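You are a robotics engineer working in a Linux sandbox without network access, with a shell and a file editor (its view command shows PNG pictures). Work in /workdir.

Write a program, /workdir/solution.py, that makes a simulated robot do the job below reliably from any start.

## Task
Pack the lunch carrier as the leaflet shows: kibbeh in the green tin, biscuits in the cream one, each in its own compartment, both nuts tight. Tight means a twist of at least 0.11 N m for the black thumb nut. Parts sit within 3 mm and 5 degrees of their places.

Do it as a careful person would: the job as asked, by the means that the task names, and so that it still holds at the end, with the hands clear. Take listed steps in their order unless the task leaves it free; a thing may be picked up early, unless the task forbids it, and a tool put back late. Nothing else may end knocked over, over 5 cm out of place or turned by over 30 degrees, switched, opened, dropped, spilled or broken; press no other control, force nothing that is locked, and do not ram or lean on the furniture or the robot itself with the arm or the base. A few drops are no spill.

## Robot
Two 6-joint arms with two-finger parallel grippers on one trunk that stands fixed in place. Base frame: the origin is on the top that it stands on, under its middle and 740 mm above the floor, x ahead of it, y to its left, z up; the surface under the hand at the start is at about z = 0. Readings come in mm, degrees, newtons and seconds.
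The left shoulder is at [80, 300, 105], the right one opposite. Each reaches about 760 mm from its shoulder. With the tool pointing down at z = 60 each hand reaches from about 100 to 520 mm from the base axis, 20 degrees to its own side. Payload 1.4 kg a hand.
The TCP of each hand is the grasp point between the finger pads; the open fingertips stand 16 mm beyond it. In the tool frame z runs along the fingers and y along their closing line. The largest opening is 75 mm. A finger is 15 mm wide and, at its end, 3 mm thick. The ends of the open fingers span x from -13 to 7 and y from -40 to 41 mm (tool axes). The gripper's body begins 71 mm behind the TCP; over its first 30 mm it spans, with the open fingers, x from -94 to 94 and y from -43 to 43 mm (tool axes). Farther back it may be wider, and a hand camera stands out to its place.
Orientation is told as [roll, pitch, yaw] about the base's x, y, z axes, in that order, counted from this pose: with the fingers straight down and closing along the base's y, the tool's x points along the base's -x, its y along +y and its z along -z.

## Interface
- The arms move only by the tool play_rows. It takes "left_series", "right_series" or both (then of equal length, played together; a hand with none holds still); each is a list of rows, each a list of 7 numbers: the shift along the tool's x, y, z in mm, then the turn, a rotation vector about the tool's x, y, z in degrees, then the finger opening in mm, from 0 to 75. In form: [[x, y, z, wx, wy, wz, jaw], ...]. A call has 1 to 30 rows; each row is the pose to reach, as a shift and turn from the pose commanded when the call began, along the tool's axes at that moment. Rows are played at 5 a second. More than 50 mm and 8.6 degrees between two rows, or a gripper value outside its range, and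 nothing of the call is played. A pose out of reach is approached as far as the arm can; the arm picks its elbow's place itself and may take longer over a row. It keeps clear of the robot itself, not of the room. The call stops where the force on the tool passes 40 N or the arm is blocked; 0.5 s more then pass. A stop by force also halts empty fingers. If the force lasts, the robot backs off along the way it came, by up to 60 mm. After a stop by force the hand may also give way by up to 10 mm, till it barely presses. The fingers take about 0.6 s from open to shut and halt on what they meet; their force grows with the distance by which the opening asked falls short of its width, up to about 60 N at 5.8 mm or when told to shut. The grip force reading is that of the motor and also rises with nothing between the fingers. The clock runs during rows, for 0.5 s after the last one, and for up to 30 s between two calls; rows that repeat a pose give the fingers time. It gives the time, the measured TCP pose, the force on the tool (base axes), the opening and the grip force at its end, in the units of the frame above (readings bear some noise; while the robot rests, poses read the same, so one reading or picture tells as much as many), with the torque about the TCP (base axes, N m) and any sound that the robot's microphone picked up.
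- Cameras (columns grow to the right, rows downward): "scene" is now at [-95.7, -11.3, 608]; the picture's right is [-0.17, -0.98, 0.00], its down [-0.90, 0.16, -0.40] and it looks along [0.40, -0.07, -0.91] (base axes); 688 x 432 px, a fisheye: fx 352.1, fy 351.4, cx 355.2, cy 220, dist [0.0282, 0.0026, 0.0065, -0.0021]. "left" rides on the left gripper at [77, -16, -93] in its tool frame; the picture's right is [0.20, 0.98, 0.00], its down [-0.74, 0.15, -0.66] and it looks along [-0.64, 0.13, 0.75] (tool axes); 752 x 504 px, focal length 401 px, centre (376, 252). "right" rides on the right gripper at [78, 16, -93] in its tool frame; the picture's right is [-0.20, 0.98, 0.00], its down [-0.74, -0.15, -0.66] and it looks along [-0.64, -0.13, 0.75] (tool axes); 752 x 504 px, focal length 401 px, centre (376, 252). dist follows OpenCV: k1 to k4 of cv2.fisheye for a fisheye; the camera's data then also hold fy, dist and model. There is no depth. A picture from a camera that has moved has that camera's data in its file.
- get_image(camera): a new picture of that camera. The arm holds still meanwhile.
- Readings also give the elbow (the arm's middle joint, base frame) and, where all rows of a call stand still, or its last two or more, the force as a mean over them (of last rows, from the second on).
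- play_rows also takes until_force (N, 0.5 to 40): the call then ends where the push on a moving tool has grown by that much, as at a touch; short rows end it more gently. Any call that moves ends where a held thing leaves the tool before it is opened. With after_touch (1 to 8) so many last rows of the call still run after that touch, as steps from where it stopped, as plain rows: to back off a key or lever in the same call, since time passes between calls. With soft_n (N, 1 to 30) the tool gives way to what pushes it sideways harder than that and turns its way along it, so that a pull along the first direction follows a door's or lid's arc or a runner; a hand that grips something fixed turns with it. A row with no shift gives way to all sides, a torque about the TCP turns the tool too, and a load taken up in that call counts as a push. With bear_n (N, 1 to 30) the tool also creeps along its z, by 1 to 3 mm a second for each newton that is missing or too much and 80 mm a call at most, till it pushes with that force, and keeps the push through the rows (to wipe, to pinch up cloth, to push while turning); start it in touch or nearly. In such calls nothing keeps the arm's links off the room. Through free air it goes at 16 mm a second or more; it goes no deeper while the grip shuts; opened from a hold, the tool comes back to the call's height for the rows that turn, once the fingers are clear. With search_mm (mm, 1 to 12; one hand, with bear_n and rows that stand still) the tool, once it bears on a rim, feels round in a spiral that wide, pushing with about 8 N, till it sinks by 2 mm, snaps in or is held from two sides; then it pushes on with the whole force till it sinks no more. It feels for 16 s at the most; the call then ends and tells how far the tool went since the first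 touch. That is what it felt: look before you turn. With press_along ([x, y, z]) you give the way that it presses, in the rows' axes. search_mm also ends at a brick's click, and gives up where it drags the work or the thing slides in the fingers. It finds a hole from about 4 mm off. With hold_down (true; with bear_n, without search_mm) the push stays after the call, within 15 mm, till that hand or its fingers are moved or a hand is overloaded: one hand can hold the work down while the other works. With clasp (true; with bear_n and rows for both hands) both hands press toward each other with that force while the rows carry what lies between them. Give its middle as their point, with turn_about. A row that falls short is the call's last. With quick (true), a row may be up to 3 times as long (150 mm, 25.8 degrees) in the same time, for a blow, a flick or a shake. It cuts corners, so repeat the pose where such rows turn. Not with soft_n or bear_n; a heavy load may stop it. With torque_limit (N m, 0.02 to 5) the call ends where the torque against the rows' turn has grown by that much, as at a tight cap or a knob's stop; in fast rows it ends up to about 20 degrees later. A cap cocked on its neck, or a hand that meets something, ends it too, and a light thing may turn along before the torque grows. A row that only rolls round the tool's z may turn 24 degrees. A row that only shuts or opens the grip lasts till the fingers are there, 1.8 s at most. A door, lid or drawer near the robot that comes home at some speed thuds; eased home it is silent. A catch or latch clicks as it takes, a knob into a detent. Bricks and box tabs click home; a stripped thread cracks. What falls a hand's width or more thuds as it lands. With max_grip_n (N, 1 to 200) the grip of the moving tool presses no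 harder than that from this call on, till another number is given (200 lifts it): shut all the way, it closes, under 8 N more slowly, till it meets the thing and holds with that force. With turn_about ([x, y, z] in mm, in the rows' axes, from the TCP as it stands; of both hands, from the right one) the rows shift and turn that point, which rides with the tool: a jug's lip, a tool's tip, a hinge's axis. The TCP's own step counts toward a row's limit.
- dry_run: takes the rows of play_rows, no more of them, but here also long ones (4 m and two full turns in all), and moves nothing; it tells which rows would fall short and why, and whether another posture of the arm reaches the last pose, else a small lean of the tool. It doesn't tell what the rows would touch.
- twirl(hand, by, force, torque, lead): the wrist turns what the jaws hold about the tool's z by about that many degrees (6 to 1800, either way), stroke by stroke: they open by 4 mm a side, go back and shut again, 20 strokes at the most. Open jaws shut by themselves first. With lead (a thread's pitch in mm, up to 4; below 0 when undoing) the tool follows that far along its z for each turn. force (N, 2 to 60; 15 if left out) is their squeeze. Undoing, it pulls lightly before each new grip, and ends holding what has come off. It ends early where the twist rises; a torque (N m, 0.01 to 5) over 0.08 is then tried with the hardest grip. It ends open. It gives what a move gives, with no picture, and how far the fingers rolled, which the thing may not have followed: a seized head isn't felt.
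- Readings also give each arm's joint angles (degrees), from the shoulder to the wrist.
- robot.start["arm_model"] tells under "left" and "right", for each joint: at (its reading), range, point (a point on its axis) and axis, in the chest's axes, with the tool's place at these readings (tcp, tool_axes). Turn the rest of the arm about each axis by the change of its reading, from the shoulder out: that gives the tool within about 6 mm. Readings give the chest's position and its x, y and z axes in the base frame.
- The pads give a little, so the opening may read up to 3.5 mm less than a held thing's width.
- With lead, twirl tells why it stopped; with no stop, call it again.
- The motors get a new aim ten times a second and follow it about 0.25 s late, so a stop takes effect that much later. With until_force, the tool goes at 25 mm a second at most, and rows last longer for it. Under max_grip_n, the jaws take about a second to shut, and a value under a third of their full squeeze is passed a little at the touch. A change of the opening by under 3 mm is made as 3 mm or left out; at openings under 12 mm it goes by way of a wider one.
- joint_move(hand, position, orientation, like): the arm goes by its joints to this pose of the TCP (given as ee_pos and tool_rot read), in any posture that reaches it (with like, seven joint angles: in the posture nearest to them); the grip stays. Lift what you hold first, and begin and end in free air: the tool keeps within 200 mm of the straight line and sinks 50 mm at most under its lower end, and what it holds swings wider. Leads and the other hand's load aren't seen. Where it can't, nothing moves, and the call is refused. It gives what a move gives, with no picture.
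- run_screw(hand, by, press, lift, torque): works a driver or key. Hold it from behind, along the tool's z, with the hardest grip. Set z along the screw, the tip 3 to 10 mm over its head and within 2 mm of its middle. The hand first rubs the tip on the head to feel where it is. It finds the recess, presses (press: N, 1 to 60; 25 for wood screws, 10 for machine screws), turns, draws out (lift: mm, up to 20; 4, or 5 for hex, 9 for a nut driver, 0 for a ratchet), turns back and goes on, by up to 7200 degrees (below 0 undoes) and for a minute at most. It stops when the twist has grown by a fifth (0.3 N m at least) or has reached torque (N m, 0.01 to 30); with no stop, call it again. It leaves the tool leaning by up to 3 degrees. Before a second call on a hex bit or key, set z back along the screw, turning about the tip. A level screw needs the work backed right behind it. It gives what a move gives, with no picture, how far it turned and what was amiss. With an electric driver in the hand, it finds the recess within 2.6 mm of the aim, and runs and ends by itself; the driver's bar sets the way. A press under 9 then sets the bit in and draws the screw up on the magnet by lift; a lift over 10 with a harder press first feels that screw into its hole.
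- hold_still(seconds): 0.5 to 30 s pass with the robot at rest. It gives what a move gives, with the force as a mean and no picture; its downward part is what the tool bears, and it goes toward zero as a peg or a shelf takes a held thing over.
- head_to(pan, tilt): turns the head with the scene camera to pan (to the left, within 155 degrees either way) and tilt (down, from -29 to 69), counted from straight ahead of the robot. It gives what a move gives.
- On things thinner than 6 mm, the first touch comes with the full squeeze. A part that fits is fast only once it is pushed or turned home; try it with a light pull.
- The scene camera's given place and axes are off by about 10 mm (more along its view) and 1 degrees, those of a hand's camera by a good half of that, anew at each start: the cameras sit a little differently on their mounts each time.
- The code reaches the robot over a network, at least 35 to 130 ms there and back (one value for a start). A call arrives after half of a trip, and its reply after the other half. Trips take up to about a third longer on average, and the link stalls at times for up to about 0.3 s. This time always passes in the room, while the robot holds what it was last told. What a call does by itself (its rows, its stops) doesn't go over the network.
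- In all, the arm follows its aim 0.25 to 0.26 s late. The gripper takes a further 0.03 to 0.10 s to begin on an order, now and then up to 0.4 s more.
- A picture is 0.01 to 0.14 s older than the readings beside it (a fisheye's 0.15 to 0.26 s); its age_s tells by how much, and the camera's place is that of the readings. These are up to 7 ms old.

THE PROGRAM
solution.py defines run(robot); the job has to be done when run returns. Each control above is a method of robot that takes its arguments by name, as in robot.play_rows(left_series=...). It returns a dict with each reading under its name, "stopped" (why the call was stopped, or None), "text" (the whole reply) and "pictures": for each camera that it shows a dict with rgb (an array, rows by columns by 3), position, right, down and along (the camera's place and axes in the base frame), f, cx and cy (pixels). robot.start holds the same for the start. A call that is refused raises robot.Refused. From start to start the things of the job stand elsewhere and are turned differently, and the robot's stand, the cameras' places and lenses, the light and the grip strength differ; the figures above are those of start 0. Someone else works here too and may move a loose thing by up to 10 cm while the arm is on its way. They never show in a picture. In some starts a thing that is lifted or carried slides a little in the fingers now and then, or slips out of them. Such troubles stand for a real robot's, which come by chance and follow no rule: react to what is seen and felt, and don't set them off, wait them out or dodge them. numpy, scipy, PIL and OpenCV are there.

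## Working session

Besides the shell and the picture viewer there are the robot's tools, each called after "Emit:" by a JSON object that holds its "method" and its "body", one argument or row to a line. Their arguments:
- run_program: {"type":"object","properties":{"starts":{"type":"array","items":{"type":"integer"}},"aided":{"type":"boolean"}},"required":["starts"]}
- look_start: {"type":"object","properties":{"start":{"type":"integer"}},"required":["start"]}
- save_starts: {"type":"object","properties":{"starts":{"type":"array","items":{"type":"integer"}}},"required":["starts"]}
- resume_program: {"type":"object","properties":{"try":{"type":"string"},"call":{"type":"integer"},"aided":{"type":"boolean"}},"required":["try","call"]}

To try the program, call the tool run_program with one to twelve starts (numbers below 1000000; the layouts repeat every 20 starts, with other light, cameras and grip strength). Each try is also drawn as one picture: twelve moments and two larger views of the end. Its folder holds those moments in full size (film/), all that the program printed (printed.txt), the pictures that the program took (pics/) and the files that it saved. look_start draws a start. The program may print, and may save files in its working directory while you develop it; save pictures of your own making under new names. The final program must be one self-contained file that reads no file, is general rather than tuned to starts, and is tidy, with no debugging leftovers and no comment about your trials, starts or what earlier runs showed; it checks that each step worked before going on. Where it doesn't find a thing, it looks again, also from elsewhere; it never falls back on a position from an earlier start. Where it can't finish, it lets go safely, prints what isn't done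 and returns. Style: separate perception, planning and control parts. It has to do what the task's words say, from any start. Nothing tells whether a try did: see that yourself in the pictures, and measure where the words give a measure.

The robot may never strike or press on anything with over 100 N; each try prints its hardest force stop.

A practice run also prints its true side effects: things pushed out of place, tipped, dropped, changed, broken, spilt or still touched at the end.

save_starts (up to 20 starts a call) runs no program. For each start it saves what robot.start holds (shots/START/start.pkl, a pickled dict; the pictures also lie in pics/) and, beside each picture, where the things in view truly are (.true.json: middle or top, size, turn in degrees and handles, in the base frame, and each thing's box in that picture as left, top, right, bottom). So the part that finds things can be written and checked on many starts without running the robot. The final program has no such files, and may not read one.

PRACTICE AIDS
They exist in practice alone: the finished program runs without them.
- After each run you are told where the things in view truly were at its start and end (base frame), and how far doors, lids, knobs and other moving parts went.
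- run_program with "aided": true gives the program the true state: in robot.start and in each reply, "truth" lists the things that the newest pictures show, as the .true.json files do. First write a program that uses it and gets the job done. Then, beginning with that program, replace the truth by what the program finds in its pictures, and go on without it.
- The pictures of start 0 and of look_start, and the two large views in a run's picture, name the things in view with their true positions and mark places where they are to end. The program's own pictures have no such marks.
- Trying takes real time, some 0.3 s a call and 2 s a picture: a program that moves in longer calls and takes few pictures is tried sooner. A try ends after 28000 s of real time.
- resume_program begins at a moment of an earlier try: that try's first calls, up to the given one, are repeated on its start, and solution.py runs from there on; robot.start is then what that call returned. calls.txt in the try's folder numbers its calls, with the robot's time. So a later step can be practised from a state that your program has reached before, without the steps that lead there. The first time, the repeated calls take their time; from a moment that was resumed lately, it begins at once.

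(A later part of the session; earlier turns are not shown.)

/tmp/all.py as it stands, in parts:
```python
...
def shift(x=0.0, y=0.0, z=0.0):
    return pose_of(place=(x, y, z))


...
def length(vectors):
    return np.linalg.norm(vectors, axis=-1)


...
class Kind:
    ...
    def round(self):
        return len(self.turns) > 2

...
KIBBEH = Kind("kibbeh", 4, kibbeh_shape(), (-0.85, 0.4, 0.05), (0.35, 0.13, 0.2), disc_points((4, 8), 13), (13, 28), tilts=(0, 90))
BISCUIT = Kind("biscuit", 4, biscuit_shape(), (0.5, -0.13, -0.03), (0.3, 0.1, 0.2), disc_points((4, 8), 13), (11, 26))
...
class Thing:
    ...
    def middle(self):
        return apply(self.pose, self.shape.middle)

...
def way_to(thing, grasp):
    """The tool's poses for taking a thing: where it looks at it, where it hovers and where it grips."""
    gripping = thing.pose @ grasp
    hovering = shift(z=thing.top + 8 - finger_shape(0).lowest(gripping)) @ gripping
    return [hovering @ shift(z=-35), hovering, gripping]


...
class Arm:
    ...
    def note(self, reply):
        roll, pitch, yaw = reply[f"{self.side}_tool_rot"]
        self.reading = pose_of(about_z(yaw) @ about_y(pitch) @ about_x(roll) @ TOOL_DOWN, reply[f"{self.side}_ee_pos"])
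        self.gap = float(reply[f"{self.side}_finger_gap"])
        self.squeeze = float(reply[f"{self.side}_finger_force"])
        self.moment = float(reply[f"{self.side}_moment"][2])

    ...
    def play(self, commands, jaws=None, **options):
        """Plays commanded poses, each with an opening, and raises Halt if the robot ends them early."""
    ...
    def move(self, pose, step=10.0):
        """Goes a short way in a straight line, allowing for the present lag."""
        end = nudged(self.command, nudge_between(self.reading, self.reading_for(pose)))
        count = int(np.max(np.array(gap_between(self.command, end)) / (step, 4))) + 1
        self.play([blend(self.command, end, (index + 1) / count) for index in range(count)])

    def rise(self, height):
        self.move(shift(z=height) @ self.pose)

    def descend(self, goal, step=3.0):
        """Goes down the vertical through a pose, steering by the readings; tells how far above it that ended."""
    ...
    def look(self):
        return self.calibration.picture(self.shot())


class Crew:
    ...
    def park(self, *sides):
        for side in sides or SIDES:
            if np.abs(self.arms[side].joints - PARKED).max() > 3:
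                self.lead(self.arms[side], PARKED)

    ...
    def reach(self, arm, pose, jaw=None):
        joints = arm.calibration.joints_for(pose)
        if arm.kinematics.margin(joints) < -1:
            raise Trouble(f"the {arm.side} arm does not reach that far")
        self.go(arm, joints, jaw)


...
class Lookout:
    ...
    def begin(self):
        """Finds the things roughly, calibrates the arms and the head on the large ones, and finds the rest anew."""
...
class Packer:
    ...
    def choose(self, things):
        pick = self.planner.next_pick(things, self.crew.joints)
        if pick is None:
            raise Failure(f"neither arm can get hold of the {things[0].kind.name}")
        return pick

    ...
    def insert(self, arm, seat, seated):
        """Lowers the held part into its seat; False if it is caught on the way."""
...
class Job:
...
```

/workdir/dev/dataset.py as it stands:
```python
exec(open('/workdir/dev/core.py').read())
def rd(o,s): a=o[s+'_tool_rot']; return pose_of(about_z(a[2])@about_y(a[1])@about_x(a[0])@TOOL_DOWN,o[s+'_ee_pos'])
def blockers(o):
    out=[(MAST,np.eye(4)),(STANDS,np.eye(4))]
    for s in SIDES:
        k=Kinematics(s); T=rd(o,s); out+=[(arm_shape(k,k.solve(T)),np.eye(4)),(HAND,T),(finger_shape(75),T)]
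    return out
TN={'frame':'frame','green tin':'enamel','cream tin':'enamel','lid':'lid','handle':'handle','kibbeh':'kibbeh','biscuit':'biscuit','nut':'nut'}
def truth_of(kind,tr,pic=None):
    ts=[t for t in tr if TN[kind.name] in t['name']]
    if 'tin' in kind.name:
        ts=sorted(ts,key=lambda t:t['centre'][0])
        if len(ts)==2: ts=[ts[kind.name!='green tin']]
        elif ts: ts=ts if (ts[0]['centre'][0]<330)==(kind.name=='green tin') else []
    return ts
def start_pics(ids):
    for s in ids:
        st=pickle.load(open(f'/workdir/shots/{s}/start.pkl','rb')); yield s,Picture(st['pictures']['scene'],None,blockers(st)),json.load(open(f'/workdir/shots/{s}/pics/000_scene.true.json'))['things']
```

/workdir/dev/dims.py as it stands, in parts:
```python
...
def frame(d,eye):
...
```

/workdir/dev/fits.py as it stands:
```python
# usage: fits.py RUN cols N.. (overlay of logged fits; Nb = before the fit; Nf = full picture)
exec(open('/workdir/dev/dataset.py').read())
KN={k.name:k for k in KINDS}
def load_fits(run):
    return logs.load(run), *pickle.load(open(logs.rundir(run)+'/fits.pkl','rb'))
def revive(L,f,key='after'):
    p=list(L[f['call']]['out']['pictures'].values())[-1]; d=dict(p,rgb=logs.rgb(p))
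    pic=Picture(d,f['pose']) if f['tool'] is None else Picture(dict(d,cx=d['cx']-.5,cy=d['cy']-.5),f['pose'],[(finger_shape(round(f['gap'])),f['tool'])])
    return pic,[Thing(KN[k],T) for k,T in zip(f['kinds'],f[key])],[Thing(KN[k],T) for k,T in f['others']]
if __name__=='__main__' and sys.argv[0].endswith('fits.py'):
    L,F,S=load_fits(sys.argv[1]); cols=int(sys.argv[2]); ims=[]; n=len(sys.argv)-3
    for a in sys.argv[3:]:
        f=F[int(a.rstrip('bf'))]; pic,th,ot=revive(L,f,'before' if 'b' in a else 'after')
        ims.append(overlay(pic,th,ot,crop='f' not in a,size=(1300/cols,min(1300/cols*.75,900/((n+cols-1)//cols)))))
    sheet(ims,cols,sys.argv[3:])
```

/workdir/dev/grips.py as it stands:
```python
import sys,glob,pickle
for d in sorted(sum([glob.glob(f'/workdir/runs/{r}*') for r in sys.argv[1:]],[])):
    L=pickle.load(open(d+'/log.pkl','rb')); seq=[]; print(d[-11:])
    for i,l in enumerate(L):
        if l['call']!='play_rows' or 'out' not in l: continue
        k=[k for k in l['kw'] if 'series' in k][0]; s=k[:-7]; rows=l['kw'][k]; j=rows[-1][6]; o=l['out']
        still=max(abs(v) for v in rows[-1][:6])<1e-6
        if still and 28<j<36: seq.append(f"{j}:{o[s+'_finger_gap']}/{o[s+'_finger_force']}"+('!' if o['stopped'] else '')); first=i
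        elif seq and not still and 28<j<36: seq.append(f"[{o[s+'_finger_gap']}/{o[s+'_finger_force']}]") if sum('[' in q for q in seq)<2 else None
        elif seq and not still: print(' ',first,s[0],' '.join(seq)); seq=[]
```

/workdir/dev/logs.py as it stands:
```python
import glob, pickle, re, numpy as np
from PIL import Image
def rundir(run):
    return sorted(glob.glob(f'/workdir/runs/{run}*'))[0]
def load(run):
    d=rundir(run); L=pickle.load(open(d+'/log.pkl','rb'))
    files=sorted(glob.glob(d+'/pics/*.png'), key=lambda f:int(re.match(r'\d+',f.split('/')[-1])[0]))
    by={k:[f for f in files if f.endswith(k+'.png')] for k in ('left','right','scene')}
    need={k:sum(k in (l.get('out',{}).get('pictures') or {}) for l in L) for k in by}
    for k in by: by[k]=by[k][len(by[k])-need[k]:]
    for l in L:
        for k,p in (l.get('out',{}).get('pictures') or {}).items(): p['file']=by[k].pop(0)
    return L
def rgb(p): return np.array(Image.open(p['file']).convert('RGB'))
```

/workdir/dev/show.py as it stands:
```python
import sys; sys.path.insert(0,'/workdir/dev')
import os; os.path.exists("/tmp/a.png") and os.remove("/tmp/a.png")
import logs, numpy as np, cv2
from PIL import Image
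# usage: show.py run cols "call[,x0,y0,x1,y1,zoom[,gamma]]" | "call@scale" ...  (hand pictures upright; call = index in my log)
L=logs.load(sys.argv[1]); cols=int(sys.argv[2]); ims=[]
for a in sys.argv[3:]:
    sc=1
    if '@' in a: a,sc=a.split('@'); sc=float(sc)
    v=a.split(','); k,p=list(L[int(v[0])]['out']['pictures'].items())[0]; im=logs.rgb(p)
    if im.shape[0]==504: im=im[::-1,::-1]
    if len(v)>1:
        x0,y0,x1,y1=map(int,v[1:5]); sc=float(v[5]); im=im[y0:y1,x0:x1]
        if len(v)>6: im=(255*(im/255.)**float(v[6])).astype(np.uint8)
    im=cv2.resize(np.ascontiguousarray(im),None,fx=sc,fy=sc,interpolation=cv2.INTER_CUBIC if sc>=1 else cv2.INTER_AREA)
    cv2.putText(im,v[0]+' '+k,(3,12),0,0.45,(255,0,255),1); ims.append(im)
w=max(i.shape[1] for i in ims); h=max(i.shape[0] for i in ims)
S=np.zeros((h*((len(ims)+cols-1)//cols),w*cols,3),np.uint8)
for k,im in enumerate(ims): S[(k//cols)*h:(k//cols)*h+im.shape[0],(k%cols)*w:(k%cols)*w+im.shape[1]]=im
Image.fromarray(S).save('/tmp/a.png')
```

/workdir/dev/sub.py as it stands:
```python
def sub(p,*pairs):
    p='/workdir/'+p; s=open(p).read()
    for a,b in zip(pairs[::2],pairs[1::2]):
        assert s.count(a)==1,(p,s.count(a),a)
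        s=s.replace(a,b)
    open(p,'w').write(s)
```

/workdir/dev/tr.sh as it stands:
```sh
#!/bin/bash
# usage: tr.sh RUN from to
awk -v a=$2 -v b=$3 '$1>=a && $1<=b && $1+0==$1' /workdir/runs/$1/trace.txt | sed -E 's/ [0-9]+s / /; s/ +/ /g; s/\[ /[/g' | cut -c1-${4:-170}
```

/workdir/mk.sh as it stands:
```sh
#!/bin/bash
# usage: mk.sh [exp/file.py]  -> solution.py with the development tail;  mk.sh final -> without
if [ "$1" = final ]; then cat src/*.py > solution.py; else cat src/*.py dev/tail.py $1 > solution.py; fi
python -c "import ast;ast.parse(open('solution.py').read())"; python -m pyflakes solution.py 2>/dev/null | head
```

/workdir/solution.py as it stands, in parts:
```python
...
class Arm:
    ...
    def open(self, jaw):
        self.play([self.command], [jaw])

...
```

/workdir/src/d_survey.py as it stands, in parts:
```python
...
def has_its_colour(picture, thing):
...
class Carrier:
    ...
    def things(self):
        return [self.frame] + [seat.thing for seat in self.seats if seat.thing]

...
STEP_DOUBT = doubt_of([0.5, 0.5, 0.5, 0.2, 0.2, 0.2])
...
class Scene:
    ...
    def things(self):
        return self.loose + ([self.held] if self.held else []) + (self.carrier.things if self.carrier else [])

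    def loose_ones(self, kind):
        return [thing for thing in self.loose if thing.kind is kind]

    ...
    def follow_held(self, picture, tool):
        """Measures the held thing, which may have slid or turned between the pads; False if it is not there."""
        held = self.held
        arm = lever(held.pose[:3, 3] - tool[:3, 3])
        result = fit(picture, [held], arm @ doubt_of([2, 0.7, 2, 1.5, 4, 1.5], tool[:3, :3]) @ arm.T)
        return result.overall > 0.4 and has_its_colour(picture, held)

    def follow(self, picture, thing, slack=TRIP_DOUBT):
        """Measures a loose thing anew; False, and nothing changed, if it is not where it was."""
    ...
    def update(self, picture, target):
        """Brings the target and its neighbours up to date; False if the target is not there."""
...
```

```bash
cd /workdir; dev/tr.sh 029_start5 660 710 170; dev/tr.sh 029_start1 60 140 170 | grep -v take_stock | head -40
```

```text
665 descend left -0.1 err[0.2 0.3 -0.1 -0.2 0.2 -0. ]
669 fit169 measure m0.75 frame err[4.7 -1.6 1.4] y1.0 t0.3/0 biscuit err[4.9 -1. 1.6] t1.0/0
669 accept [0.7 -0.6 0.2 -0.1 -0.3 -0. ]
669 accept True
669 advance biscuit
669 choose left lean34 cost5.5 at[472.3 72.3 15.8]
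672 fit170 fit_either_way m0.62 biscuit err[5. 2.1 1.8] t0.5/0
672 choose left lean34 cost5.9 at[478. 75.1 14.8]
675 fit171 follow m0.68 biscuit err[4.1 1.2 2.2] t1.2/0
684 descend left 1.1 err[-0.2 0.1 1.1 0. 0.1 0. ]
696 grip jaw32.0 gap32.2 f3.3
699 fit172 follow_held m0.73 biscuit err[5.4 0.1 1.5] t3.5/0
699 seat [-23. -23. 52.] heading-119
699 TROUBLE seat Trouble('the left arm has no clear way')
702 fit173 follow_held m0.70 biscuit err[5. 0.9 1.7] t4.1/0
702 advance biscuit
702 seat [-23. -23. 52.] heading-118
702 TROUBLE seat Trouble('the left arm has no clear way')
704 fit174 follow_held m0.71 biscuit err[5.3 0.7 1.6] t4.2/0
704 advance biscuit
704 seat [-23. -23. 52.] heading-118
704 TROUBLE seat Trouble('the left arm has no clear way')
706 fit175 follow_held m0.72 biscuit err[5.4 0.6 1.7] t4.1/0
706 advance biscuit
706 seat [-23. -23. 52.] heading-132
706 TROUBLE seat Trouble('the left arm has no clear way')
706 ^^^
706 END real 1087s cpu 80s
65 !! {'left hand out of reach, approached as far as the arm can': "row 1 (row 1: the arm would meet the robot's body; short by 3.0 mm and 0.0 degrees)"}
65 TROUBLE descend Halt("left hand out of reach, approached as far as the arm can: row 1 (row 1: the arm would meet the robot's body; short by 3.0 mm and 0.0 degrees)")
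69 advance green tin
69 choose left lean12 cost5.8 at[189. 357. 27.1]
72 fit71 fit_either_way m0.77 green tin err[-4.7 1. -1.2] y-0.2 t1.0/0
72 choose left lean12 cost5.5 at[188.3 357. 26.8]
75 fit72 follow m0.78 green tin err[-4.2 1.7 -0.8] y0.0 t1.1/0
81 descend left 28.4 err[-0.4 -0.3 28.4 0. 0.1 -0.3]
81 TROUBLE advance Trouble('the fingers met something above the green tin')
85 advance green tin
85 choose left lean12 cost5.7 at[188.8 357.7 27.2]
88 fit73 fit_either_way m0.77 green tin err[-4.8 1.1 -1.2] y-0.3 t1.1/0
88 choose left lean12 cost5.5 at[188.2 357.1 26.8]
91 fit74 follow m0.77 green tin err[-4.2 1.7 -0.8] y0.0 t1.1/0
99 !! {'left hand out of reach, approached as far as the arm can': "row 1 (row 1: the arm would meet the robot's body; short by 3.0 mm and 0.0 degrees)"}
99 TROUBLE descend Halt("left hand out of reach, approached as far as the arm can: row 1 (row 1: the arm would meet the robot's body; short by 3.0 mm and 0.0 degrees)")
103 advance green tin
103 choose left lean12 cost5.7 at[188.8 357.7 27.2]
106 fit75 fit_either_way m0.78 green tin err[-4.7 1. -1. ] y-0.3 t1.2/0
106 choose left lean12 cost5.5 at[188.3 357. 27. ]
109 fit76 follow m0.77 green tin err[-4.4 1.7 -0.8] y0.0 t1.1/0
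115 descend left 27.9 err[-0.5 0.5 27.9 -0.1 -0.1 0.3]
115 TROUBLE advance Trouble('the fingers met something above the green tin')
119 advance green tin
119 choose left lean12 cost5.8 at[188.6 357.7 27.2]
122 fit77 fit_either_way m0.78 green tin err[-4.6 1. -1.2] y-0.2 t1.2/0
122 choose left lean12 cost5.5 at[188.4 357. 26.8]
125 fit78 follow m0.77 green tin err[-4.5 1.5 -0.8] y-0.1 t1.1/0
133 descend left 27.8 err[-0.3 0.2 27.8 0.1 -0. 0.1]
133 TROUBLE advance Trouble('the fingers met something above the green tin')
137 advance green tin
137 choose left lean12 cost5.8 at[188.5 357.5 27.2]
140 fit79 fit_either_way m0.78 green tin err[-4.7 1.1 -1.4] y-0.2 t1.2/0
140 choose left lean12 cost5.5 at[188.3 357.1 26.6]
```

```bash
cd /workdir; grep -l max_grip_n runs/*/solution.py | tr '\n' ' '; cat > /tmp/t.py <<'E'
import sys,glob,pickle,os
for d in sorted(glob.glob('/workdir/runs/0[01]*')):
    if not os.path.exists(d+'/log.pkl'): continue
    L=pickle.load(open(d+'/log.pkl','rb')); out=[]
    for i,l in enumerate(L):
        if l['call']!='play_rows' or 'out' not in l: continue
        if l['kw'].get('max_grip_n',200)<20:
            k=[k for k in l['kw'] if 'series' in k][0]; s=k[:-7]; rows=l['kw'][k]; j=rows[-1][6]; o=l['out']
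            out.append(f"{i}:m{l['kw']['max_grip_n']} j{j} n{len(rows)} {o[s+'_finger_gap']}/{o[s+'_finger_force']}"+(' '+o['heard'] if o.get('heard') else ''))
    if out: print(d[-11:],' | '.join(out)[:900])
E
python /tmp/t.py; tail -5 runs/029_start0/calls.txt; sed -n 165,176p runs/029_start0/calls.txt | cut -c1-250
```

```text
runs/009_start0/solution.py runs/010_start0/solution.py runs/011_start0/solution.py runs/012_start0/solution.py runs/014_start0/solution.py 631 801.0 s get_image
632 805.1 s play_rows
633 808.9 s play_rows
634 810.0 s hold_still
635 810.0 s get_image
165 214.7 s play_rows
166 215.6 s play_rows
167 216.6 s play_rows
168 217.5 s play_rows
169 218.5 s play_rows
170 219.4 s play_rows
171 220.6 s play_rows
172 221.6 s hold_still
173 221.6 s get_image
174 222.5 s play_rows
175 223.5 s hold_still
176 223.6 s get_imageTraceback (most recent call last):
  File "/tmp/t.py", line 6, in <module>
    if l['call']!='play_rows' or 'out' not in l: continue
       ~^^^^^^^^
KeyError: 'call'
```

```bash
cd /workdir; dev/tr.sh 029_start0 140 182 150;  dev/tr.sh 029_start0 340 382 150; python dev/show.py 029_start0 4 150,276,200,476,400,1.6 173,276,200,476,400,1.6 353,276,200,476,400,1.6 376,276,200,476,400,1.6 2>&1 | tail -3
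```

```text
148 descend left -0.6 err[-0.8 -0.2 -0.6 0.1 -0.1 -0.1]
170 grip jaw29.5 gap29.3 f0.1
173 fit84 follow_held m0.72 kibbeh err[1.2 -5. 1.1] t8.0/0
173 TROUBLE advance Trouble('the kibbeh has left the fingers')
176 fit85 follow_held m0.71 kibbeh err[3.1 -5.4 0.9] t7.9/0
177 !! {'heard': 'thud'}
179 take_stock cream tin err[0.2 1.4 -0.9] y-0.1 t0.6/0; lid err[-1.6 -1.7 -3.3] t0.7/0; handle err[-2.2 -1. -3.2] y-0.1 t0.8/0; kibbeh err[2. -2.4 -6
179 advance kibbeh
179 choose left lean12 cost3.9 at[394.7 -1.1 16.3]
182 fit87 fit_either_way m0.91 kibbeh err[2.2 -1.1 0.3] t0.3/0
182 fit88 fit_either_way m0.70 kibbeh err[-0.2 1.1 3.7] t89.6/0
182 fit89 fit_either_way m0.95 kibbeh err[2.5 -0.8 -0.1] t1.0/0
182 choose left lean12 cost3.5 at[402.2 -1.1 13.3]
340 fit114 follow m0.90 kibbeh err[3.3 -2.3 -2. ] t1.8/0
351 descend left -1.8 err[0.5 -1.2 -1.8 0.1 0.2 -0. ]
373 grip jaw29.5 gap30.0 f0.2
376 fit115 follow_held m0.87 kibbeh err[8.4 -1.6 -5.3] t6.0/0
376 seat [-23. -23. 12.] heading45
379 fit116 follow_held m0.91 kibbeh err[8.7 4.7 -3.4] t1.8/6
379 fit117 measure m0.73 frame err[3.7 1.9 0.6] y-1.0 t0.8/0 kibbeh err[2.7 0.8 1.2] t1.1/0
382 descend left -0.3 err[0.3 -0.8 -0.3 -0.2 -0.1 0. ]
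    v=a.split(','); k,p=list(L[int(v[0])]['out']['pictures'].items())[0]; im=logs.rgb(p)
                        ~~~~~~~~~~~~~~~~~~~~~~~~~~~~~~~~~~~~~~~~~~~~~^^^
IndexError: list index out of range
```

```bash
cd /workdir; dev/tr.sh 029_start0 125 140 150; python dev/fits.py 029_start0 4 83 84 114 115; for r in 009 010 011 012 014; do echo $r; grep -n max_grip_n runs/${r}_start0/solution.py | tail -2 | cut -c1-220; tail -22 runs/${r}_start0/printed.txt | cut -c1-160; done
```

```text
129 descend left 1.1 err[-0.7 -0.7 1.1 -0.5 -0.3 0. ]
133 fit80 measure m0.74 frame err[3.1 -0.8 1.5] y-0.2 t0.4/0 green tin err[3. -1. 1.5] y-0.3 t0.5/0
133 accept [0.1 0.8 -0. -0.1 0.1 -0.1]
133 accept True
133 advance kibbeh
133 choose left lean12 cost3.6 at[150.3 -101.7 16.2]
136 fit81 fit_either_way m0.90 kibbeh err[2.8 -1.9 4. ] t0.7/0
136 fit82 fit_either_way m0.55 kibbeh err[5.6 4.1 12.2] t85.6/0
136 choose left lean12 cost3.4 at[156.8 -102.9 17. ]
139 fit83 follow m0.89 kibbeh err[4.2 -2.1 3.9] t0.0/0
009
242:        a.grip(0, max_grip_n=3.5, tag='shut'); a.grip(0, tag='still'); a.line(shift(z=50) @ G, step=12, tag='lifted'); a.shot(); a.joint(up)
69 still r at [ 154.8 -100.7   20.9] lag [ 0.8  0.3 -0.2] [-0.2 -0.2  0.2] F [-0.3, 0.5, 0.4] M [-0.03, -0.01, -0.01] gap 31.6 3.9 
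70 lifted r at [ 154.3 -101.6   70.5] lag [ 0.2 -0.6 -0.5] [-0.2 -0.2  0.3] F [0.5, -0.1, -0.4] M [0.03, -0.01, 0.02] gap 31.6 4.3 
71 picture right
76 picture right
  truth [([193.0, 8.0, 55.0], -38.0, 0), ([307.0, -108.0, 21.0], -90.0, 0), ([193.0, 56.0, 25.0], 86.0, 0), ([239.0, 55.0, 25.0], -132.0, 0)]
81 in r at [191.9   7.9  35.9] lag [-0.4 -0.2 -0.1] [-0.2 -0.   0.2] F [0.1, 0.0, 1.8] M [0.02, 0.03, 0.01] gap 31.6 4.0 
82 picture right
83 open r at [191.7   8.2  35.9] lag [-0.6  0.1 -0.1] [-0.1  0.   0.2] F [0.9, 0.3, 0.8] M [0.01, -0.03, -0.02] gap 38.5 0.0 
85 picture right
  truth [([194.0, 6.0, 25.0], -38.0, 0), ([307.0, -108.0, 21.0], -90.0, 0), ([194.0, 55.0, 25.0], 87.0, 0), ([239.0, 54.0, 25.0], -132.0, 0), ([216.0, 31.0, 56.
91 picture right
93 shut r at [ 307.4 -107.2   28.7] lag [ 0.4  0.8 -0.3] [ 0.2 -0.1  0.2] F [1.6, 1.2, 0.1] M [0.03, 0.04, -0.01] gap 30.9 6.8 
94 still r at [ 307.3 -107.1   28.7] lag [ 0.3  0.9 -0.3] [ 0.2 -0.1  0.2] F [0.1, -0.2, 0.3] M [-0.05, -0.03, -0.01] gap 30.9 7.0 
95 lifted r at [ 307.2 -108.8   78.4] lag [ 0.2 -0.7 -0.6] [0.2 0.  0.2] F [0.1, 0.2, -1.4] M [-0.01, 0.0, -0.03] gap 30.9 6.8 
96 picture right
101 picture right
  truth [([194.0, 6.0, 25.0], -38.0, 0), ([238.0, 6.0, 55.0], -57.0, 1), ([194.0, 55.0, 25.0], 87.0, 0), ([239.0, 54.0, 25.0], -132.0, 0)]
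106 in r at [238.7   6.8  37.1] lag [-0.3 -0.4  1.1] [ 0.3 -0.1  0. ] F [-0.1, 0.2, -0.2] M [-0.01, 0.01, 0.01] gap 30.0 8.3 
107 picture right
108 open r at [238.3   6.6  36.5] lag [-0.7 -0.6  0.5] [-0.2 -0.1  0. ] F [1.5, 2.3, -0.8] M [0.0, 0.04, 0.0] gap 37.0 0.1 
110 picture right
  truth [([192.0, 5.0, 25.0], -39.0, 0), ([238.0, 6.0, 25.0], -58.0, 0), ([194.0, 55.0, 25.0], 86.0, 0), ([239.0, 54.0, 25.0], -133.0, 0), ([216.0, 31.0, 56.0],
010
255:        a.grip(0, max_grip_n=g, tag='shut'); a.grip(0, tag='still'); a.line(shift(z=50) @ G, step=12, tag='lifted'); a.joint(up)
260:    G = grasp_pose([425,-293,34], 0); R.joint(shift(z=50) @ G); R.line(shift(z=20) @ G); R.settle(shift(z=20) @ G, 2); R.line(G, step=8); R.grip(0, max_grip_n=200, tag='lid'); R.shot()
34 lifted r at [ 236.8 -172.3   51.8] lag [ -0.4   0.6 -27.2] [ 0.2  0.1 -0.3] F [0.1, -0.1, -1.1] M [0.0, -0.04, 0.02] gap 3.2 0.0 stopped in row 3 (right hand
37 in r at [190.4   7.4  76.7] lag [-1.9 -0.7  1.7] [0.  0.  0.1] F [1.1, 0.3, 0.8] M [0.01, 0.0, -0.01] gap 0.0 45.2 
  truth [([7600.0, -5750.0, -60727.0], -90.0, 0), ([307.0, -173.0, 21.0], -90.0, 0), ([401.0, -169.0, 21.0], -36.0, 0), ([419.0, 132.0, 13.0], -26.0, 0)]
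44 shut r at [ 306.9 -172.5   27.7] lag [-0.1  0.5 -1.3] [ 0.1 -0.   0.1] F [0.1, -0.4, -0.3] M [-0.01, 0.02, 0.02] gap 33.2 1.4 
45 still r at [ 306.8 -172.5   27.7] lag [-0.2  0.5 -1.3] [ 0.1 -0.   0.1] F [0.8, 0.5, 0.9] M [-0.01, 0.02, 0.03] gap 33.2 0.8 
46 lifted r at [ 306.6 -173.4   78.6] lag [-0.4 -0.4 -0.4] [-0.   0.   0.2] F [0.1, 0.7, -1.8] M [0.04, 0.0, 0.03] gap 33.2 1.2 
49 in r at [238.2   7.8  75.9] lag [-0.7  0.6  0.9] [ 0.2  0.1 -0.1] F [-1.0, 0.0, 1.5] M [0.01, -0.02, -0.03] gap 33.2 1.1 
  truth [([7600.0, -5750.0, -60727.0], -90.0, 0), ([237.0, 8.0, 65.0], -56.0, 0), ([401.0, -169.0, 21.0], -36.0, 0), ([419.0, 132.0, 13.0], -26.0, 0)]
59 lid r at [ 424.2 -292.7   34.9] lag [-0.8  0.3  0.9] [ 0.2 -0.1  0.1] F [0.5, 0.1, 0.3] M [-0.01, 0.04, 0.0] gap 21.0 60.8 
60 picture right
Traceback (most recent call last):
  File "solution.py", line 294, in run
    try: experiment(r)
         ~~~~~~~~~~^^^
  File "solution.py", line 261, in experiment
    R.line(shift(z=50) @ G, step=12); R.joint(grasp_pose([280,-200,150], 30)); R.joint(grasp_pose([216,31,150], 85)); R.shot()
                                                                               ~~~~~~~^^^^^^^^^^^^^^^^^^^^^^^^^^^^^^
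  File "solution.py", line 211, in joint
    assert s.k.margin(q1) > 0, ('unreachable', T[:3,3], q1)
           ^^^^^^^^^^^^^^^^^^
AssertionError: ('unreachable', array([216.,  31., 150.]), array([ 66. ,  32.7,  56.8,  90.9,  87.8, -16.3]))

011
232:        t0 = R.o['time_s']; o = R.grip(0, max_grip_n=g); print((g, o['right_finger_gap'], o['right_finger_force'], round(o['time_s']-t0,1)), end=' ')
1  r at [ 236.8 -173.4   28.9] lag [ 0.6  0.  -0.5] [0.  0.1 0.3] F [-0.5, 0.6, 0.6] M [-0.02, -0.03, 0.05] gap 25.3 0.0 stopped in row 1 (right hand): the held
(1, 25.3, 0.0, 2.0) 
012
233:        R.joint(shift(z=60) @ G, max_grip_n=1); R.line(G, step=12); R.shot()
239:            t0 = R.o['time_s']; o = R.grip(0, max_grip_n=g); print((g, o['right_finger_gap'], o['right_finger_force'], round(o['time_s']-t0,1)), end=' ')
3 picture right
(42.5, 42.0, 0.1, None) (39, 39.1, 0.1, None) (35.5, 35.0, 0.0, None) (32, 32.1, 6.1, None) 8 picture right
10  r at [ 236.8 -173.7   29.3] lag [-0.2 -0.7  0.3] [-0.1  0.2 -0.2] F [0.7, -0.6, -0.4] M [0.03, -0.03, 0.01] gap 27.2 1.1 stopped in row 1 (right hand): the 
(1, 27.2, 1.1, 2.0) 12 picture right
16 picture right
(1, 32.1, 4.1, 1.8) (1, 32.1, 5.3, 1.6) (1, 32.3, 1.8, 1.4) (1, 32.1, 5.6, 2.2) (1, 32.1, 6.0, 2.1) (1, 32.3, 1.9, 1.3) (1.5, 31.8, 23.8, 1.8) (1.5, 32.3, 2.3, 
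76 picture right
77  r at [ 401.8 -169.3   28.8] lag [ 0.8 -0.3 -0.2] [ 0.1  0.  -0. ] F [-0.7, 0.4, -0.2] M [-0.02, -0.05, -0.01] gap 23.0 0.0 stopped in row 1 (right hand): th
(1, 23.0, 0.0, 2.2) 79 picture right
014
256:            R.joint(shift(z=40) @ G); R.line(G, step=12); gentle(R, 34.5+rng.uniform(0,.5), max_grip_n=3 if k % 2 else 200); R.grip(46); R.line(shift(z=40) @ G)
257:    R.grip(46, max_grip_n=200); R.joint(grasp_pose([300, -293, 150], 0, 10)); print()
  servo [0. 0. 1.] 179.0 1
201 low l at [218.6  51.9  73. ] lag [ 0.  -1.1  0.2] [-0.2  0.   0. ] F [0.7, -2.1, 2.7] M [-0.22, 0.04, 0.0] gap 2.2 60.0 
  truth [([216.0, 31.0, 28.0], -1.0, 0), ([216.0, 32.0, 68.0], 179.0, 0), ([216.0, 31.0, 56.0], -1.0, 0)]
211 lid r at [ 424.9 -293.5   35. ] lag [-0.1 -0.5  1.1] [ 0.  -0.3  0.1] F [1.7, 0.0, 1.7] M [0.07, 0.09, 0.01] gap 21.0 60.0 
212 picture right
216 picture right
  servo [  0.  -3. -25.] -6.0 1
  servo [-1.  1.  1.] -7.0 1
225 picture right
226 lid step r at [215.1  29.4 121.7] lag [ 0.3  1.2 -0.6] [ 0. -0. -0.] F [2.2, 3.3, 0.5] M [-0.06, -0.03, 0.01] gap 21.0 60.0 
227 lid step r at [215.4  28.8 117.8] lag [ 0.6  0.5 -1.5] [-0.1  0.  -0.1] F [0.4, 1.8, 0.5] M [0.01, 0.0, -0.01] gap 21.0 60.4 
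228 lid step r at [215.   28.6 116.3] lag [0.2 0.4 0. ] [-0.1  0.  -0. ] F [3.2, 4.9, -0.1] M [-0.02, 0.02, 0.0] gap 21.0 60.0 
229 lid step r at [215.   28.7 114.4] lag [0.2 0.5 1.1] [ 0.1 -0.  -0.1] F [2.0, 4.2, 1.5] M [0.01, 0.09, -0.01] gap 21.0 60.4 
230 lid step r at [214.9  28.5 113.3] lag [0.1 0.3 3. ] [ 0.3 -0.  -0.1] F [2.2, 2.3, 7.8] M [0.06, 0.31, -0.01] gap 21.0 59.5 
  truth [([216.0, 30.0, 97.0], -7.0, 1), ([216.0, 31.0, 28.0], -1.0, 0), ([216.0, 31.0, 68.0], 179.0, 0)]
234 picture right
  truth [([215.0, 30.0, 96.0], -7.0, 0), ([216.0, 31.0, 28.0], -1.0, 0), ([215.0, 31.0, 68.0], 179.0, 0)]
238 picture right
243 picture right
244 handle r at [ 315.1 -283.5   57.2] lag [ 0.1 -0.5  0.2] [-0.2  0.2  0. ] F [0.2, 1.0, 0.5] M [-0.03, 0.02, 0.02] gap 14.7 59.9 
246 picture right
  truth [([317.0, -283.0, 84.0], -90.0, 0)]
```

View /tmp/a.png

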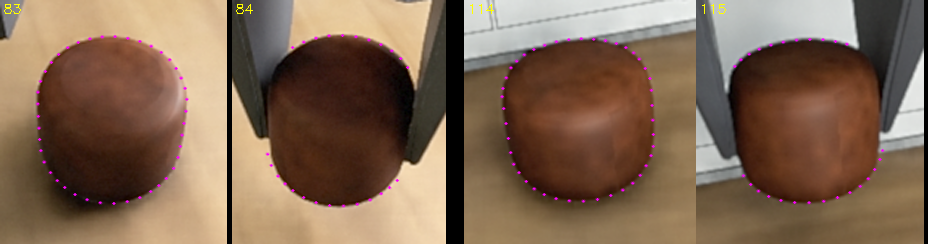

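```bash
cd /workdir; cat > /tmp/t.py <<'E'
import pickle
L=pickle.load(open('/workdir/runs/029_start0/log.pkl','rb'))
for i in (139,173,176,182,340,376,379):
    t=L[i]['out'].get('truth'); t=t['things'] if isinstance(t,dict) else t
    print(i,[x for x in t if 'kibbeh' in x['name']][:2])
o=L[160]['out']; print({k:v for k,v in o.items() if 'left' in k or k in('time_s','stopped')})
for i in range(149,171): print(i,L[i]['kw']['left_series'][0][6],L[i]['out']['time_s'],L[i]['out']['left_finger_gap'],L[i]['out']['left_finger_force'],L[i]['out']['left_force'],L[i]['out']['left_ee_pos'])
E
python /tmp/t.py; cat runs/012_start0/printed.txt | cut -c1-900; sed -n 228,245p runs/012_start0/solution.py; head -30 runs/014_start0/printed.txt | cut -c1-300
```

```text
139 [{'name': 'kibbeh ball', 'centre': [154.0, -101.0, 13.0], 'size': [34.0, 34.0, 26.0], 'yaw': -18.0, 'tilt': 0, 'foot_top_z': [0.0, 26.0]}, {'name': 'kibbeh ball', 'centre': [307.0, -108.0, 21.0], 'size': [34.0, 34.0, 26.0], 'yaw': -90.0, 'tilt': 0, 'foot_top_z': [8.0, 34.0]}]
173 [{'name': 'kibbeh ball', 'centre': [155.0, -102.0, 38.0], 'size': [34.0, 34.0, 26.0], 'yaw': -18.0, 'tilt': 0, 'foot_top_z': [25.0, 51.0]}, {'name': 'kibbeh ball', 'centre': [307.0, -108.0, 21.0], 'size': [34.0, 34.0, 26.0], 'yaw': -90.0, 'tilt': 0, 'foot_top_z': [8.0, 34.0]}]
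176 [{'name': 'kibbeh ball', 'centre': [154.0, -101.0, 49.0], 'size': [34.0, 34.0, 26.0], 'yaw': -18.0, 'tilt': 0, 'foot_top_z': [36.0, 62.0]}, {'name': 'kibbeh ball', 'centre': [307.0, -108.0, 21.0], 'size': [34.0, 34.0, 26.0], 'yaw': -90.0, 'tilt': 0, 'foot_top_z': [8.0, 34.0]}]
182 [{'name': 'kibbeh ball', 'centre': [345.0, 466.0, 13.0], 'size': [34.0, 34.0, 26.0], 'yaw': 115.0, 'tilt': 0, 'foot_top_z': [0.0, 26.0]}, {'name': 'kibbeh ball', 'centre': [307.0, -108.0, 21.0], 'size': [34.0, 34.0, 26.0], 'yaw': -90.0, 'tilt': 0, 'foot_top_z': [8.0, 34.0]}]
340 [{'name': 'kibbeh ball', 'centre': [345.0, 466.0, 13.0], 'size': [34.0, 34.0, 26.0], 'yaw': 115.0, 'tilt': 0, 'foot_top_z': [0.0, 26.0]}, {'name': 'kibbeh ball', 'centre': [235.0, 52.0, 25.0], 'size': [34.0, 34.0, 26.0], 'yaw': -107.0, 'tilt': 0, 'foot_top_z': [12.0, 38.0]}]
376 [{'name': 'kibbeh ball', 'centre': [345.0, 466.0, 13.0], 'size': [34.0, 34.0, 26.0], 'yaw': 115.0, 'tilt': 0, 'foot_top_z': [0.0, 26.0]}, {'name': 'kibbeh ball', 'centre': [235.0, 52.0, 25.0], 'size': [34.0, 34.0, 26.0], 'yaw': -107.0, 'tilt': 0, 'foot_top_z': [12.0, 38.0]}]
379 [{'name': 'kibbeh ball', 'centre': [345.0, 466.0, 13.0], 'size': [34.0, 34.0, 26.0], 'yaw': 115.0, 'tilt': 0, 'foot_top_z': [0.0, 26.0]}, {'name': 'kibbeh ball', 'centre': [235.0, 52.0, 25.0], 'size': [34.0, 34.0, 26.0], 'yaw': -107.0, 'tilt': 0, 'foot_top_z': [12.0, 38.0]}]
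{'stopped': None, 'time_s': 210.3, 'left_ee_pos': [161.7, -105.4, 29.2], 'left_tool_rot': [1.5, -10.2, -124.3], 'left_force': [0.6, -0.3, 0.1], 'left_mean force': [0.22, 0.14, -0.06], 'left_moment': [0.02, -0.01, 0.0], 'left_finger_gap': 32.2, 'left_finger_force': 0.1, 'left_joint angles': [77.7, 33.7, 0.0, 81.6, 56.5, 83.6, -46.1], 'left_elbow': [95.9, 136.9, 324.9], "left joints allow a turn about the tool's z of": [70.0, -170.0]}
149 38.5 199.2 38.4 0.1 [0.2, -0.6, 0.9] [161.7, -104.8, 28.8]
150 34.5 200.4 34.3 0.0 [0.4, 1.5, 0.5] [161.7, -105.5, 29.2]
151 38.5 201.4 38.4 0.0 [-1.3, -0.2, 0.5] [161.8, -105.5, 29.2]
152 34.0 202.3 34.3 0.1 [0.1, -0.2, 0.1] [161.8, -105.5, 29.2]
153 38.5 203.3 38.4 0.0 [-0.3, 0.0, 0.3] [161.8, -105.5, 29.2]
154 33.5 204.2 33.3 0.1 [-0.1, 0.1, -0.1] [161.8, -105.4, 29.2]
155 38.5 205.2 38.4 0.0 [-0.4, -0.6, 1.0] [161.7, -105.4, 29.2]
156 33.0 206.1 33.3 0.0 [0.2, -0.3, 0.7] [161.7, -105.4, 29.2]
157 38.5 207.1 38.4 0.1 [0.1, -0.4, 0.1] [161.7, -105.4, 29.2]
158 32.5 208.0 32.3 0.6 [0.3, 0.0, -1.1] [161.7, -105.4, 29.2]
159 38.5 209.0 38.4 0.0 [1.1, 0.1, 0.9] [161.7, -105.4, 29.2]
160 32.0 210.3 32.2 0.1 [0.6, -0.3, 0.1] [161.7, -105.4, 29.2]
161 38.5 211.3 38.2 0.0 [0.1, 0.7, 0.3] [161.7, -105.4, 29.2]
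162 31.5 212.2 31.2 0.0 [0.0, 0.0, -0.1] [161.7, -105.4, 29.2]
163 38.5 213.0 38.2 0.0 [0.7, -0.4, -0.3] [161.7, -105.4, 29.2]
164 31.0 213.7 31.2 0.1 [-0.2, 0.1, -0.3] [161.7, -105.4, 29.2]
165 38.5 214.7 38.2 0.0 [-0.4, -0.1, 0.1] [161.7, -105.4, 29.2]
166 30.5 215.6 30.2 0.0 [0.4, 0.1, 0.7] [161.7, -105.4, 29.2]
167 38.5 216.6 38.2 0.1 [0.6, 0.0, -0.9] [161.7, -105.4, 29.2]
168 30.0 217.5 30.2 0.1 [-0.3, 0.5, -0.8] [161.7, -105.4, 29.1]
169 38.5 218.5 38.2 0.1 [0.4, 0.6, 0.1] [162.5, -105.4, 29.0]
170 29.5 219.4 29.3 0.1 [0.0, 0.6, 0.0] [162.4, -105.5, 29.0]
3 picture right
(42.5, 42.0, 0.1, None) (39, 39.1, 0.1, None) (35.5, 35.0, 0.0, None) (32, 32.1, 6.1, None) 8 picture right
10  r at [ 236.8 -173.7   29.3] lag [-0.2 -0.7  0.3] [-0.1  0.2 -0.2] F [0.7, -0.6, -0.4] M [0.03, -0.03, 0.01] gap 27.2 1.1 stopped in row 1 (right hand): the held thing left the tool; the commanded pose is now the measured one heard: crash
(1, 27.2, 1.1, 2.0) 12 picture right
16 picture right
(1, 32.1, 4.1, 1.8) (1, 32.1, 5.3, 1.6) (1, 32.3, 1.8, 1.4) (1, 32.1, 5.6, 2.2) (1, 32.1, 6.0, 2.1) (1, 32.3, 1.9, 1.3) (1.5, 31.8, 23.8, 1.8) (1.5, 32.3, 2.3, 1.4) (1.5, 32.1, 5.7, 1.9) (2, 32.3, 2.1, 1.1) (2, 31.9, 6.8, 1.8) (2, 32.1, 5.9, 1.5) (2, 32.3, 2.1, 1.7) (3, 32.1, 4.1, 1.7) (3, 31.9, 6.6, 1.8) (3, 31.9, 7.2, 2.5) (4, 31.9, 6.8, 2.1) (4, 31.9, 6.4, 2.3) (5, 31.9, 7.0, 2.3) (5, 31.9, 6.6, 2.1) (6, 31.9, 6.6, 2.3) (7, 31.9, 6.3, 2.1) (8, 31.8, 11.1, 1.6) (10, 31.8, 11.5, 1.8) (12, 31.9, 14.6, 2.2) (15, 31.8, 16.7, 2.0) (20, 31.8, 17.3, 1.6) 72 picture right
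76 picture right
77  r at [ 401.8 -169.3   28.8] lag [ 0.8 -0.3 -0.2] [ 0.1  0.  -0. ] F [-0.7, 0.4, -0.2] M [-0.02, -0.05, -0.01] gap 23.0 0.0 stopped in row 1 (right hand): the held thing left the tool; the commanded pose is now the measured one heard: crash
(1, 23.0, 0.0, 2.2) 79 picture right
def grasp_pose(place, yaw, pitch=0): return pose_of(tool_turn(yaw, pitch), place)
def experiment(r):
    R = XArm(r, 'right', CAL[0]['right'], jaw=46)
    for p, yaw, mode in [([237,-173,8], 45, 'steps'), ([307,-173,8], 45, 'shut'), ([401,-169,8], 20, 'shut')]:
        G = grasp_pose(np.array(p)+[0,0,21], yaw); R.jaw = 46
        R.joint(shift(z=60) @ G, max_grip_n=1); R.line(G, step=12); R.shot()
        if mode == 'steps':
            for j in (42.5, 39, 35.5, 32):
                o = R.grip(j); print((j, o['right_finger_gap'], o['right_finger_force'], o['stopped']), end=' ')
            R.shot(); R.grip(46)
        for g in (1,1,1,1,1,1,1.5,1.5,1.5,2,2,2,2,3,3,3,4,4,5,5,6,7,8,10,12,15,20):
            t0 = R.o['time_s']; o = R.grip(0, max_grip_n=g); print((g, o['right_finger_gap'], o['right_finger_force'], round(o['time_s']-t0,1)), end=' ')
            if o['stopped'] or o['right_finger_gap'] < 25: break
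            R.grip(float(np.random.default_rng(len(r.log)).uniform(39, 50)))
        R.grip(46); R.shot(); R.line(shift(z=60) @ G)

# ---------------- development only ----------------
import pickle, time, traceback
(33.47432472356862, 33.5, 2.1) (32.704599568184584, 32.2, 3.2) (31.76907165660964, 31.9, 3.3) (33.72674894474033, 32.8, 4.8) (32.131156670220925, 32.2, 2.4) (32.99036859990062, 32.1, 4.3) (33.138445602022685, 33.3, 2.4) (33.057932806235385, 32.9, 9.3) (32.95864885239545, 33.3, 2.3) (33.0311747895749
  servo [  6.   0. -15.] -1.0 1
  servo [-1.  0. -1.] -1.0 1
179 low l at [217.4  51.1  31.8] lag [-1.2 -0.8  1.4] [-0.2  0.2  0.1] F [0.5, -0.6, 3.1] M [-0.2, 0.04, -0.01] gap 2.2 59.7 
  servo [  4.   2. -15.] 179.0 1
  servo [0. 0. 1.] 179.0 1
201 low l at [218.6  51.9  73. ] lag [ 0.  -1.1  0.2] [-0.2  0.   0. ] F [0.7, -2.1, 2.7] M [-0.22, 0.04, 0.0] gap 2.2 60.0 
  truth [([216.0, 31.0, 28.0], -1.0, 0), ([216.0, 32.0, 68.0], 179.0, 0), ([216.0, 31.0, 56.0], -1.0, 0)]
211 lid r at [ 424.9 -293.5   35. ] lag [-0.1 -0.5  1.1] [ 0.  -0.3  0.1] F [1.7, 0.0, 1.7] M [0.07, 0.09, 0.01] gap 21.0 60.0 
212 picture right
216 picture right
  servo [  0.  -3. -25.] -6.0 1
  servo [-1.  1.  1.] -7.0 1
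225 picture right
226 lid step r at [215.1  29.4 121.7] lag [ 0.3  1.2 -0.6] [ 0. -0. -0.] F [2.2, 3.3, 0.5] M [-0.06, -0.03, 0.01] gap 21.0 60.0 
227 lid step r at [215.4  28.8 117.8] lag [ 0.6  0.5 -1.5] [-0.1  0.  -0.1] F [0.4, 1.8, 0.5] M [0.01, 0.0, -0.01] gap 21.0 60.4 
228 lid step r at [215.   28.6 116.3] lag [0.2 0.4 0. ] [-0.1  0.  -0. ] F [3.2, 4.9, -0.1] M [-0.02, 0.02, 0.0] gap 21.0 60.0 
229 lid step r at [215.   28.7 114.4] lag [0.2 0.5 1.1] [ 0.1 -0.  -0.1] F [2.0, 4.2, 1.5] M [0.01, 0.09, -0.01] gap 21.0 60.4 
230 lid step r at [214.9  28.5 113.3] lag [0.1 0.3 3. ] [ 0.3 -0.  -0.1] F [2.2, 2.3, 7.8] M [0.06, 0.31, -0.01] gap 21.0 59.5 
  truth [([216.0, 30.0, 97.0], -7.0, 1), ([216.0, 31.0, 28.0], -1.0, 0), ([216.0, 31.0, 68.0], 179.0, 0)]
234 picture right
  truth [([215.0, 30.0, 96.0], -7.0, 0), ([216.0, 31.0, 28.0], -1.0, 0), ([215.0, 31.0, 68.0], 179.0, 0)]
238 picture right
243 picture right
244 handle r at [ 315.1 -283.5   57.2] lag [ 0.1 -0.5  0.2] [-0.2  0.2  0. ] F [0.2, 1.0, 0.5] M [-0.03, 0.02, 0.02] gap 14.7 59.9 
246 picture right
  truth [([317.0, -283.0, 84.0], -90.0, 0)]
```

```bash
cd /workdir; cat dev/sub.py
python - <<'E'
import sys; sys.path.insert(0,'/workdir/dev')
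from sub import sub
sub('src/d_survey.py','''        return result.overall > 0.4 and has_its_colour(picture, held)''','''        return result.overall > 0.55''')
import json
for s in (0,2,6,8,13,14):
    t=json.load(open(f'/workdir/shots/{s}/pics/000_scene.true.json'))['things']; print(s,[x['centre'] for x in t if 'frame' in x['name']])
E
cat > exp/g1.py <<'E'

def experiment(R):
    job = Job(R); job.lookout.begin(); crew, scene, packer = job.crew, job.scene, job.packer
    import json
    FR = FRAMES_
    c = scene.carrier.frame.middle[:2]; proto = min(FR, key=lambda k: length(np.array(FR[k])-c))
    def rd(arm): return f"{arm.gap}/{arm.squeeze}"
    def close(arm, jaw, **kw):
        try: arm.play([arm.command], [jaw], **kw)
        except Halt as h: return rd(arm)+'!'
        return rd(arm)
    for kind in (KIBBEH, BISCUIT):
        todo = list(scene.loose_ones(kind))
        while todo:
            try:
                pick = packer.choose(todo); thing = pick.thing; todo.remove(thing); arm = crew.arms[pick.side]
                crew.reach(arm, way_to(thing, pick.grasp)[0], 46)
                if not scene.update(arm.look(), thing): continue
                pick = packer.choose([thing])
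                if pick.side != arm.side: todo.append(thing); continue
                crew.reach(arm, way_to(thing, pick.grasp)[1]); scene.follow(arm.look(), thing, 4*STEP_DOUBT)
                _, hov, grip = way_to(thing, pick.grasp); arm.descend(grip); out = []
                for rep in range(3):
                    if proto == 'A': out.append(close(arm, 31.5))
                    if proto == 'B': close(arm, 36); out.append(close(arm, 31))
                    if proto == 'C': out.append(close(arm, 29, max_grip_n=4))
                    if proto == 'D': out.append(close(arm, 0, max_grip_n=4))
                    if proto == 'E': close(arm, 37); out.append(close(arm, 30.5, max_grip_n=3))
                    if proto == 'F': close(arm, 37); out.append(close(arm, 0, max_grip_n=5))
                    arm.note(R.hold_still(seconds=1.5)); out.append('~'+rd(arm))
                    if rep == 2:
                        arm.move(hov); out.append('up '+rd(arm)); arm.look(); arm.move(shift(z=6)@grip); arm.descend(shift(z=1)@grip)
                    close(arm, 46)
                arm.move(hov); pic = arm.look(); scene.follow(pic, thing)
                print(proto, kind.name[0], arm.side[0], thing.middle[:2].round(), ' '.join(out))
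            except Trouble as t:
                print('trouble', str(t)[:60], ' '.join(out)); arm.open(46); arm.rise(30)
    crew.park()
E
```

```text
def sub(p,*pairs):
    p='/workdir/'+p; s=open(p).read()
    for a,b in zip(pairs[::2],pairs[1::2]):
        assert s.count(a)==1,(p,s.count(a),a)
        s=s.replace(a,b)
    open(p,'w').write(s)
0 [[216.0, 31.0, 56.0]]
2 [[326.0, 207.0, 56.0]]
6 [[293.0, 190.0, 56.0]]
8 [[302.0, 115.0, 56.0]]
13 [[311.0, -58.0, 56.0]]
14 [[286.0, 66.0, 56.0]]
```

```bash
cd /workdir; sed -i "s/FRAMES_/dict(A=(216,31),B=(326,207),C=(293,190),D=(302,115),E=(311,-58),F=(286,66))/" exp/g1.py; ./mk.sh exp/g1.py
```

```text
(no output)
```

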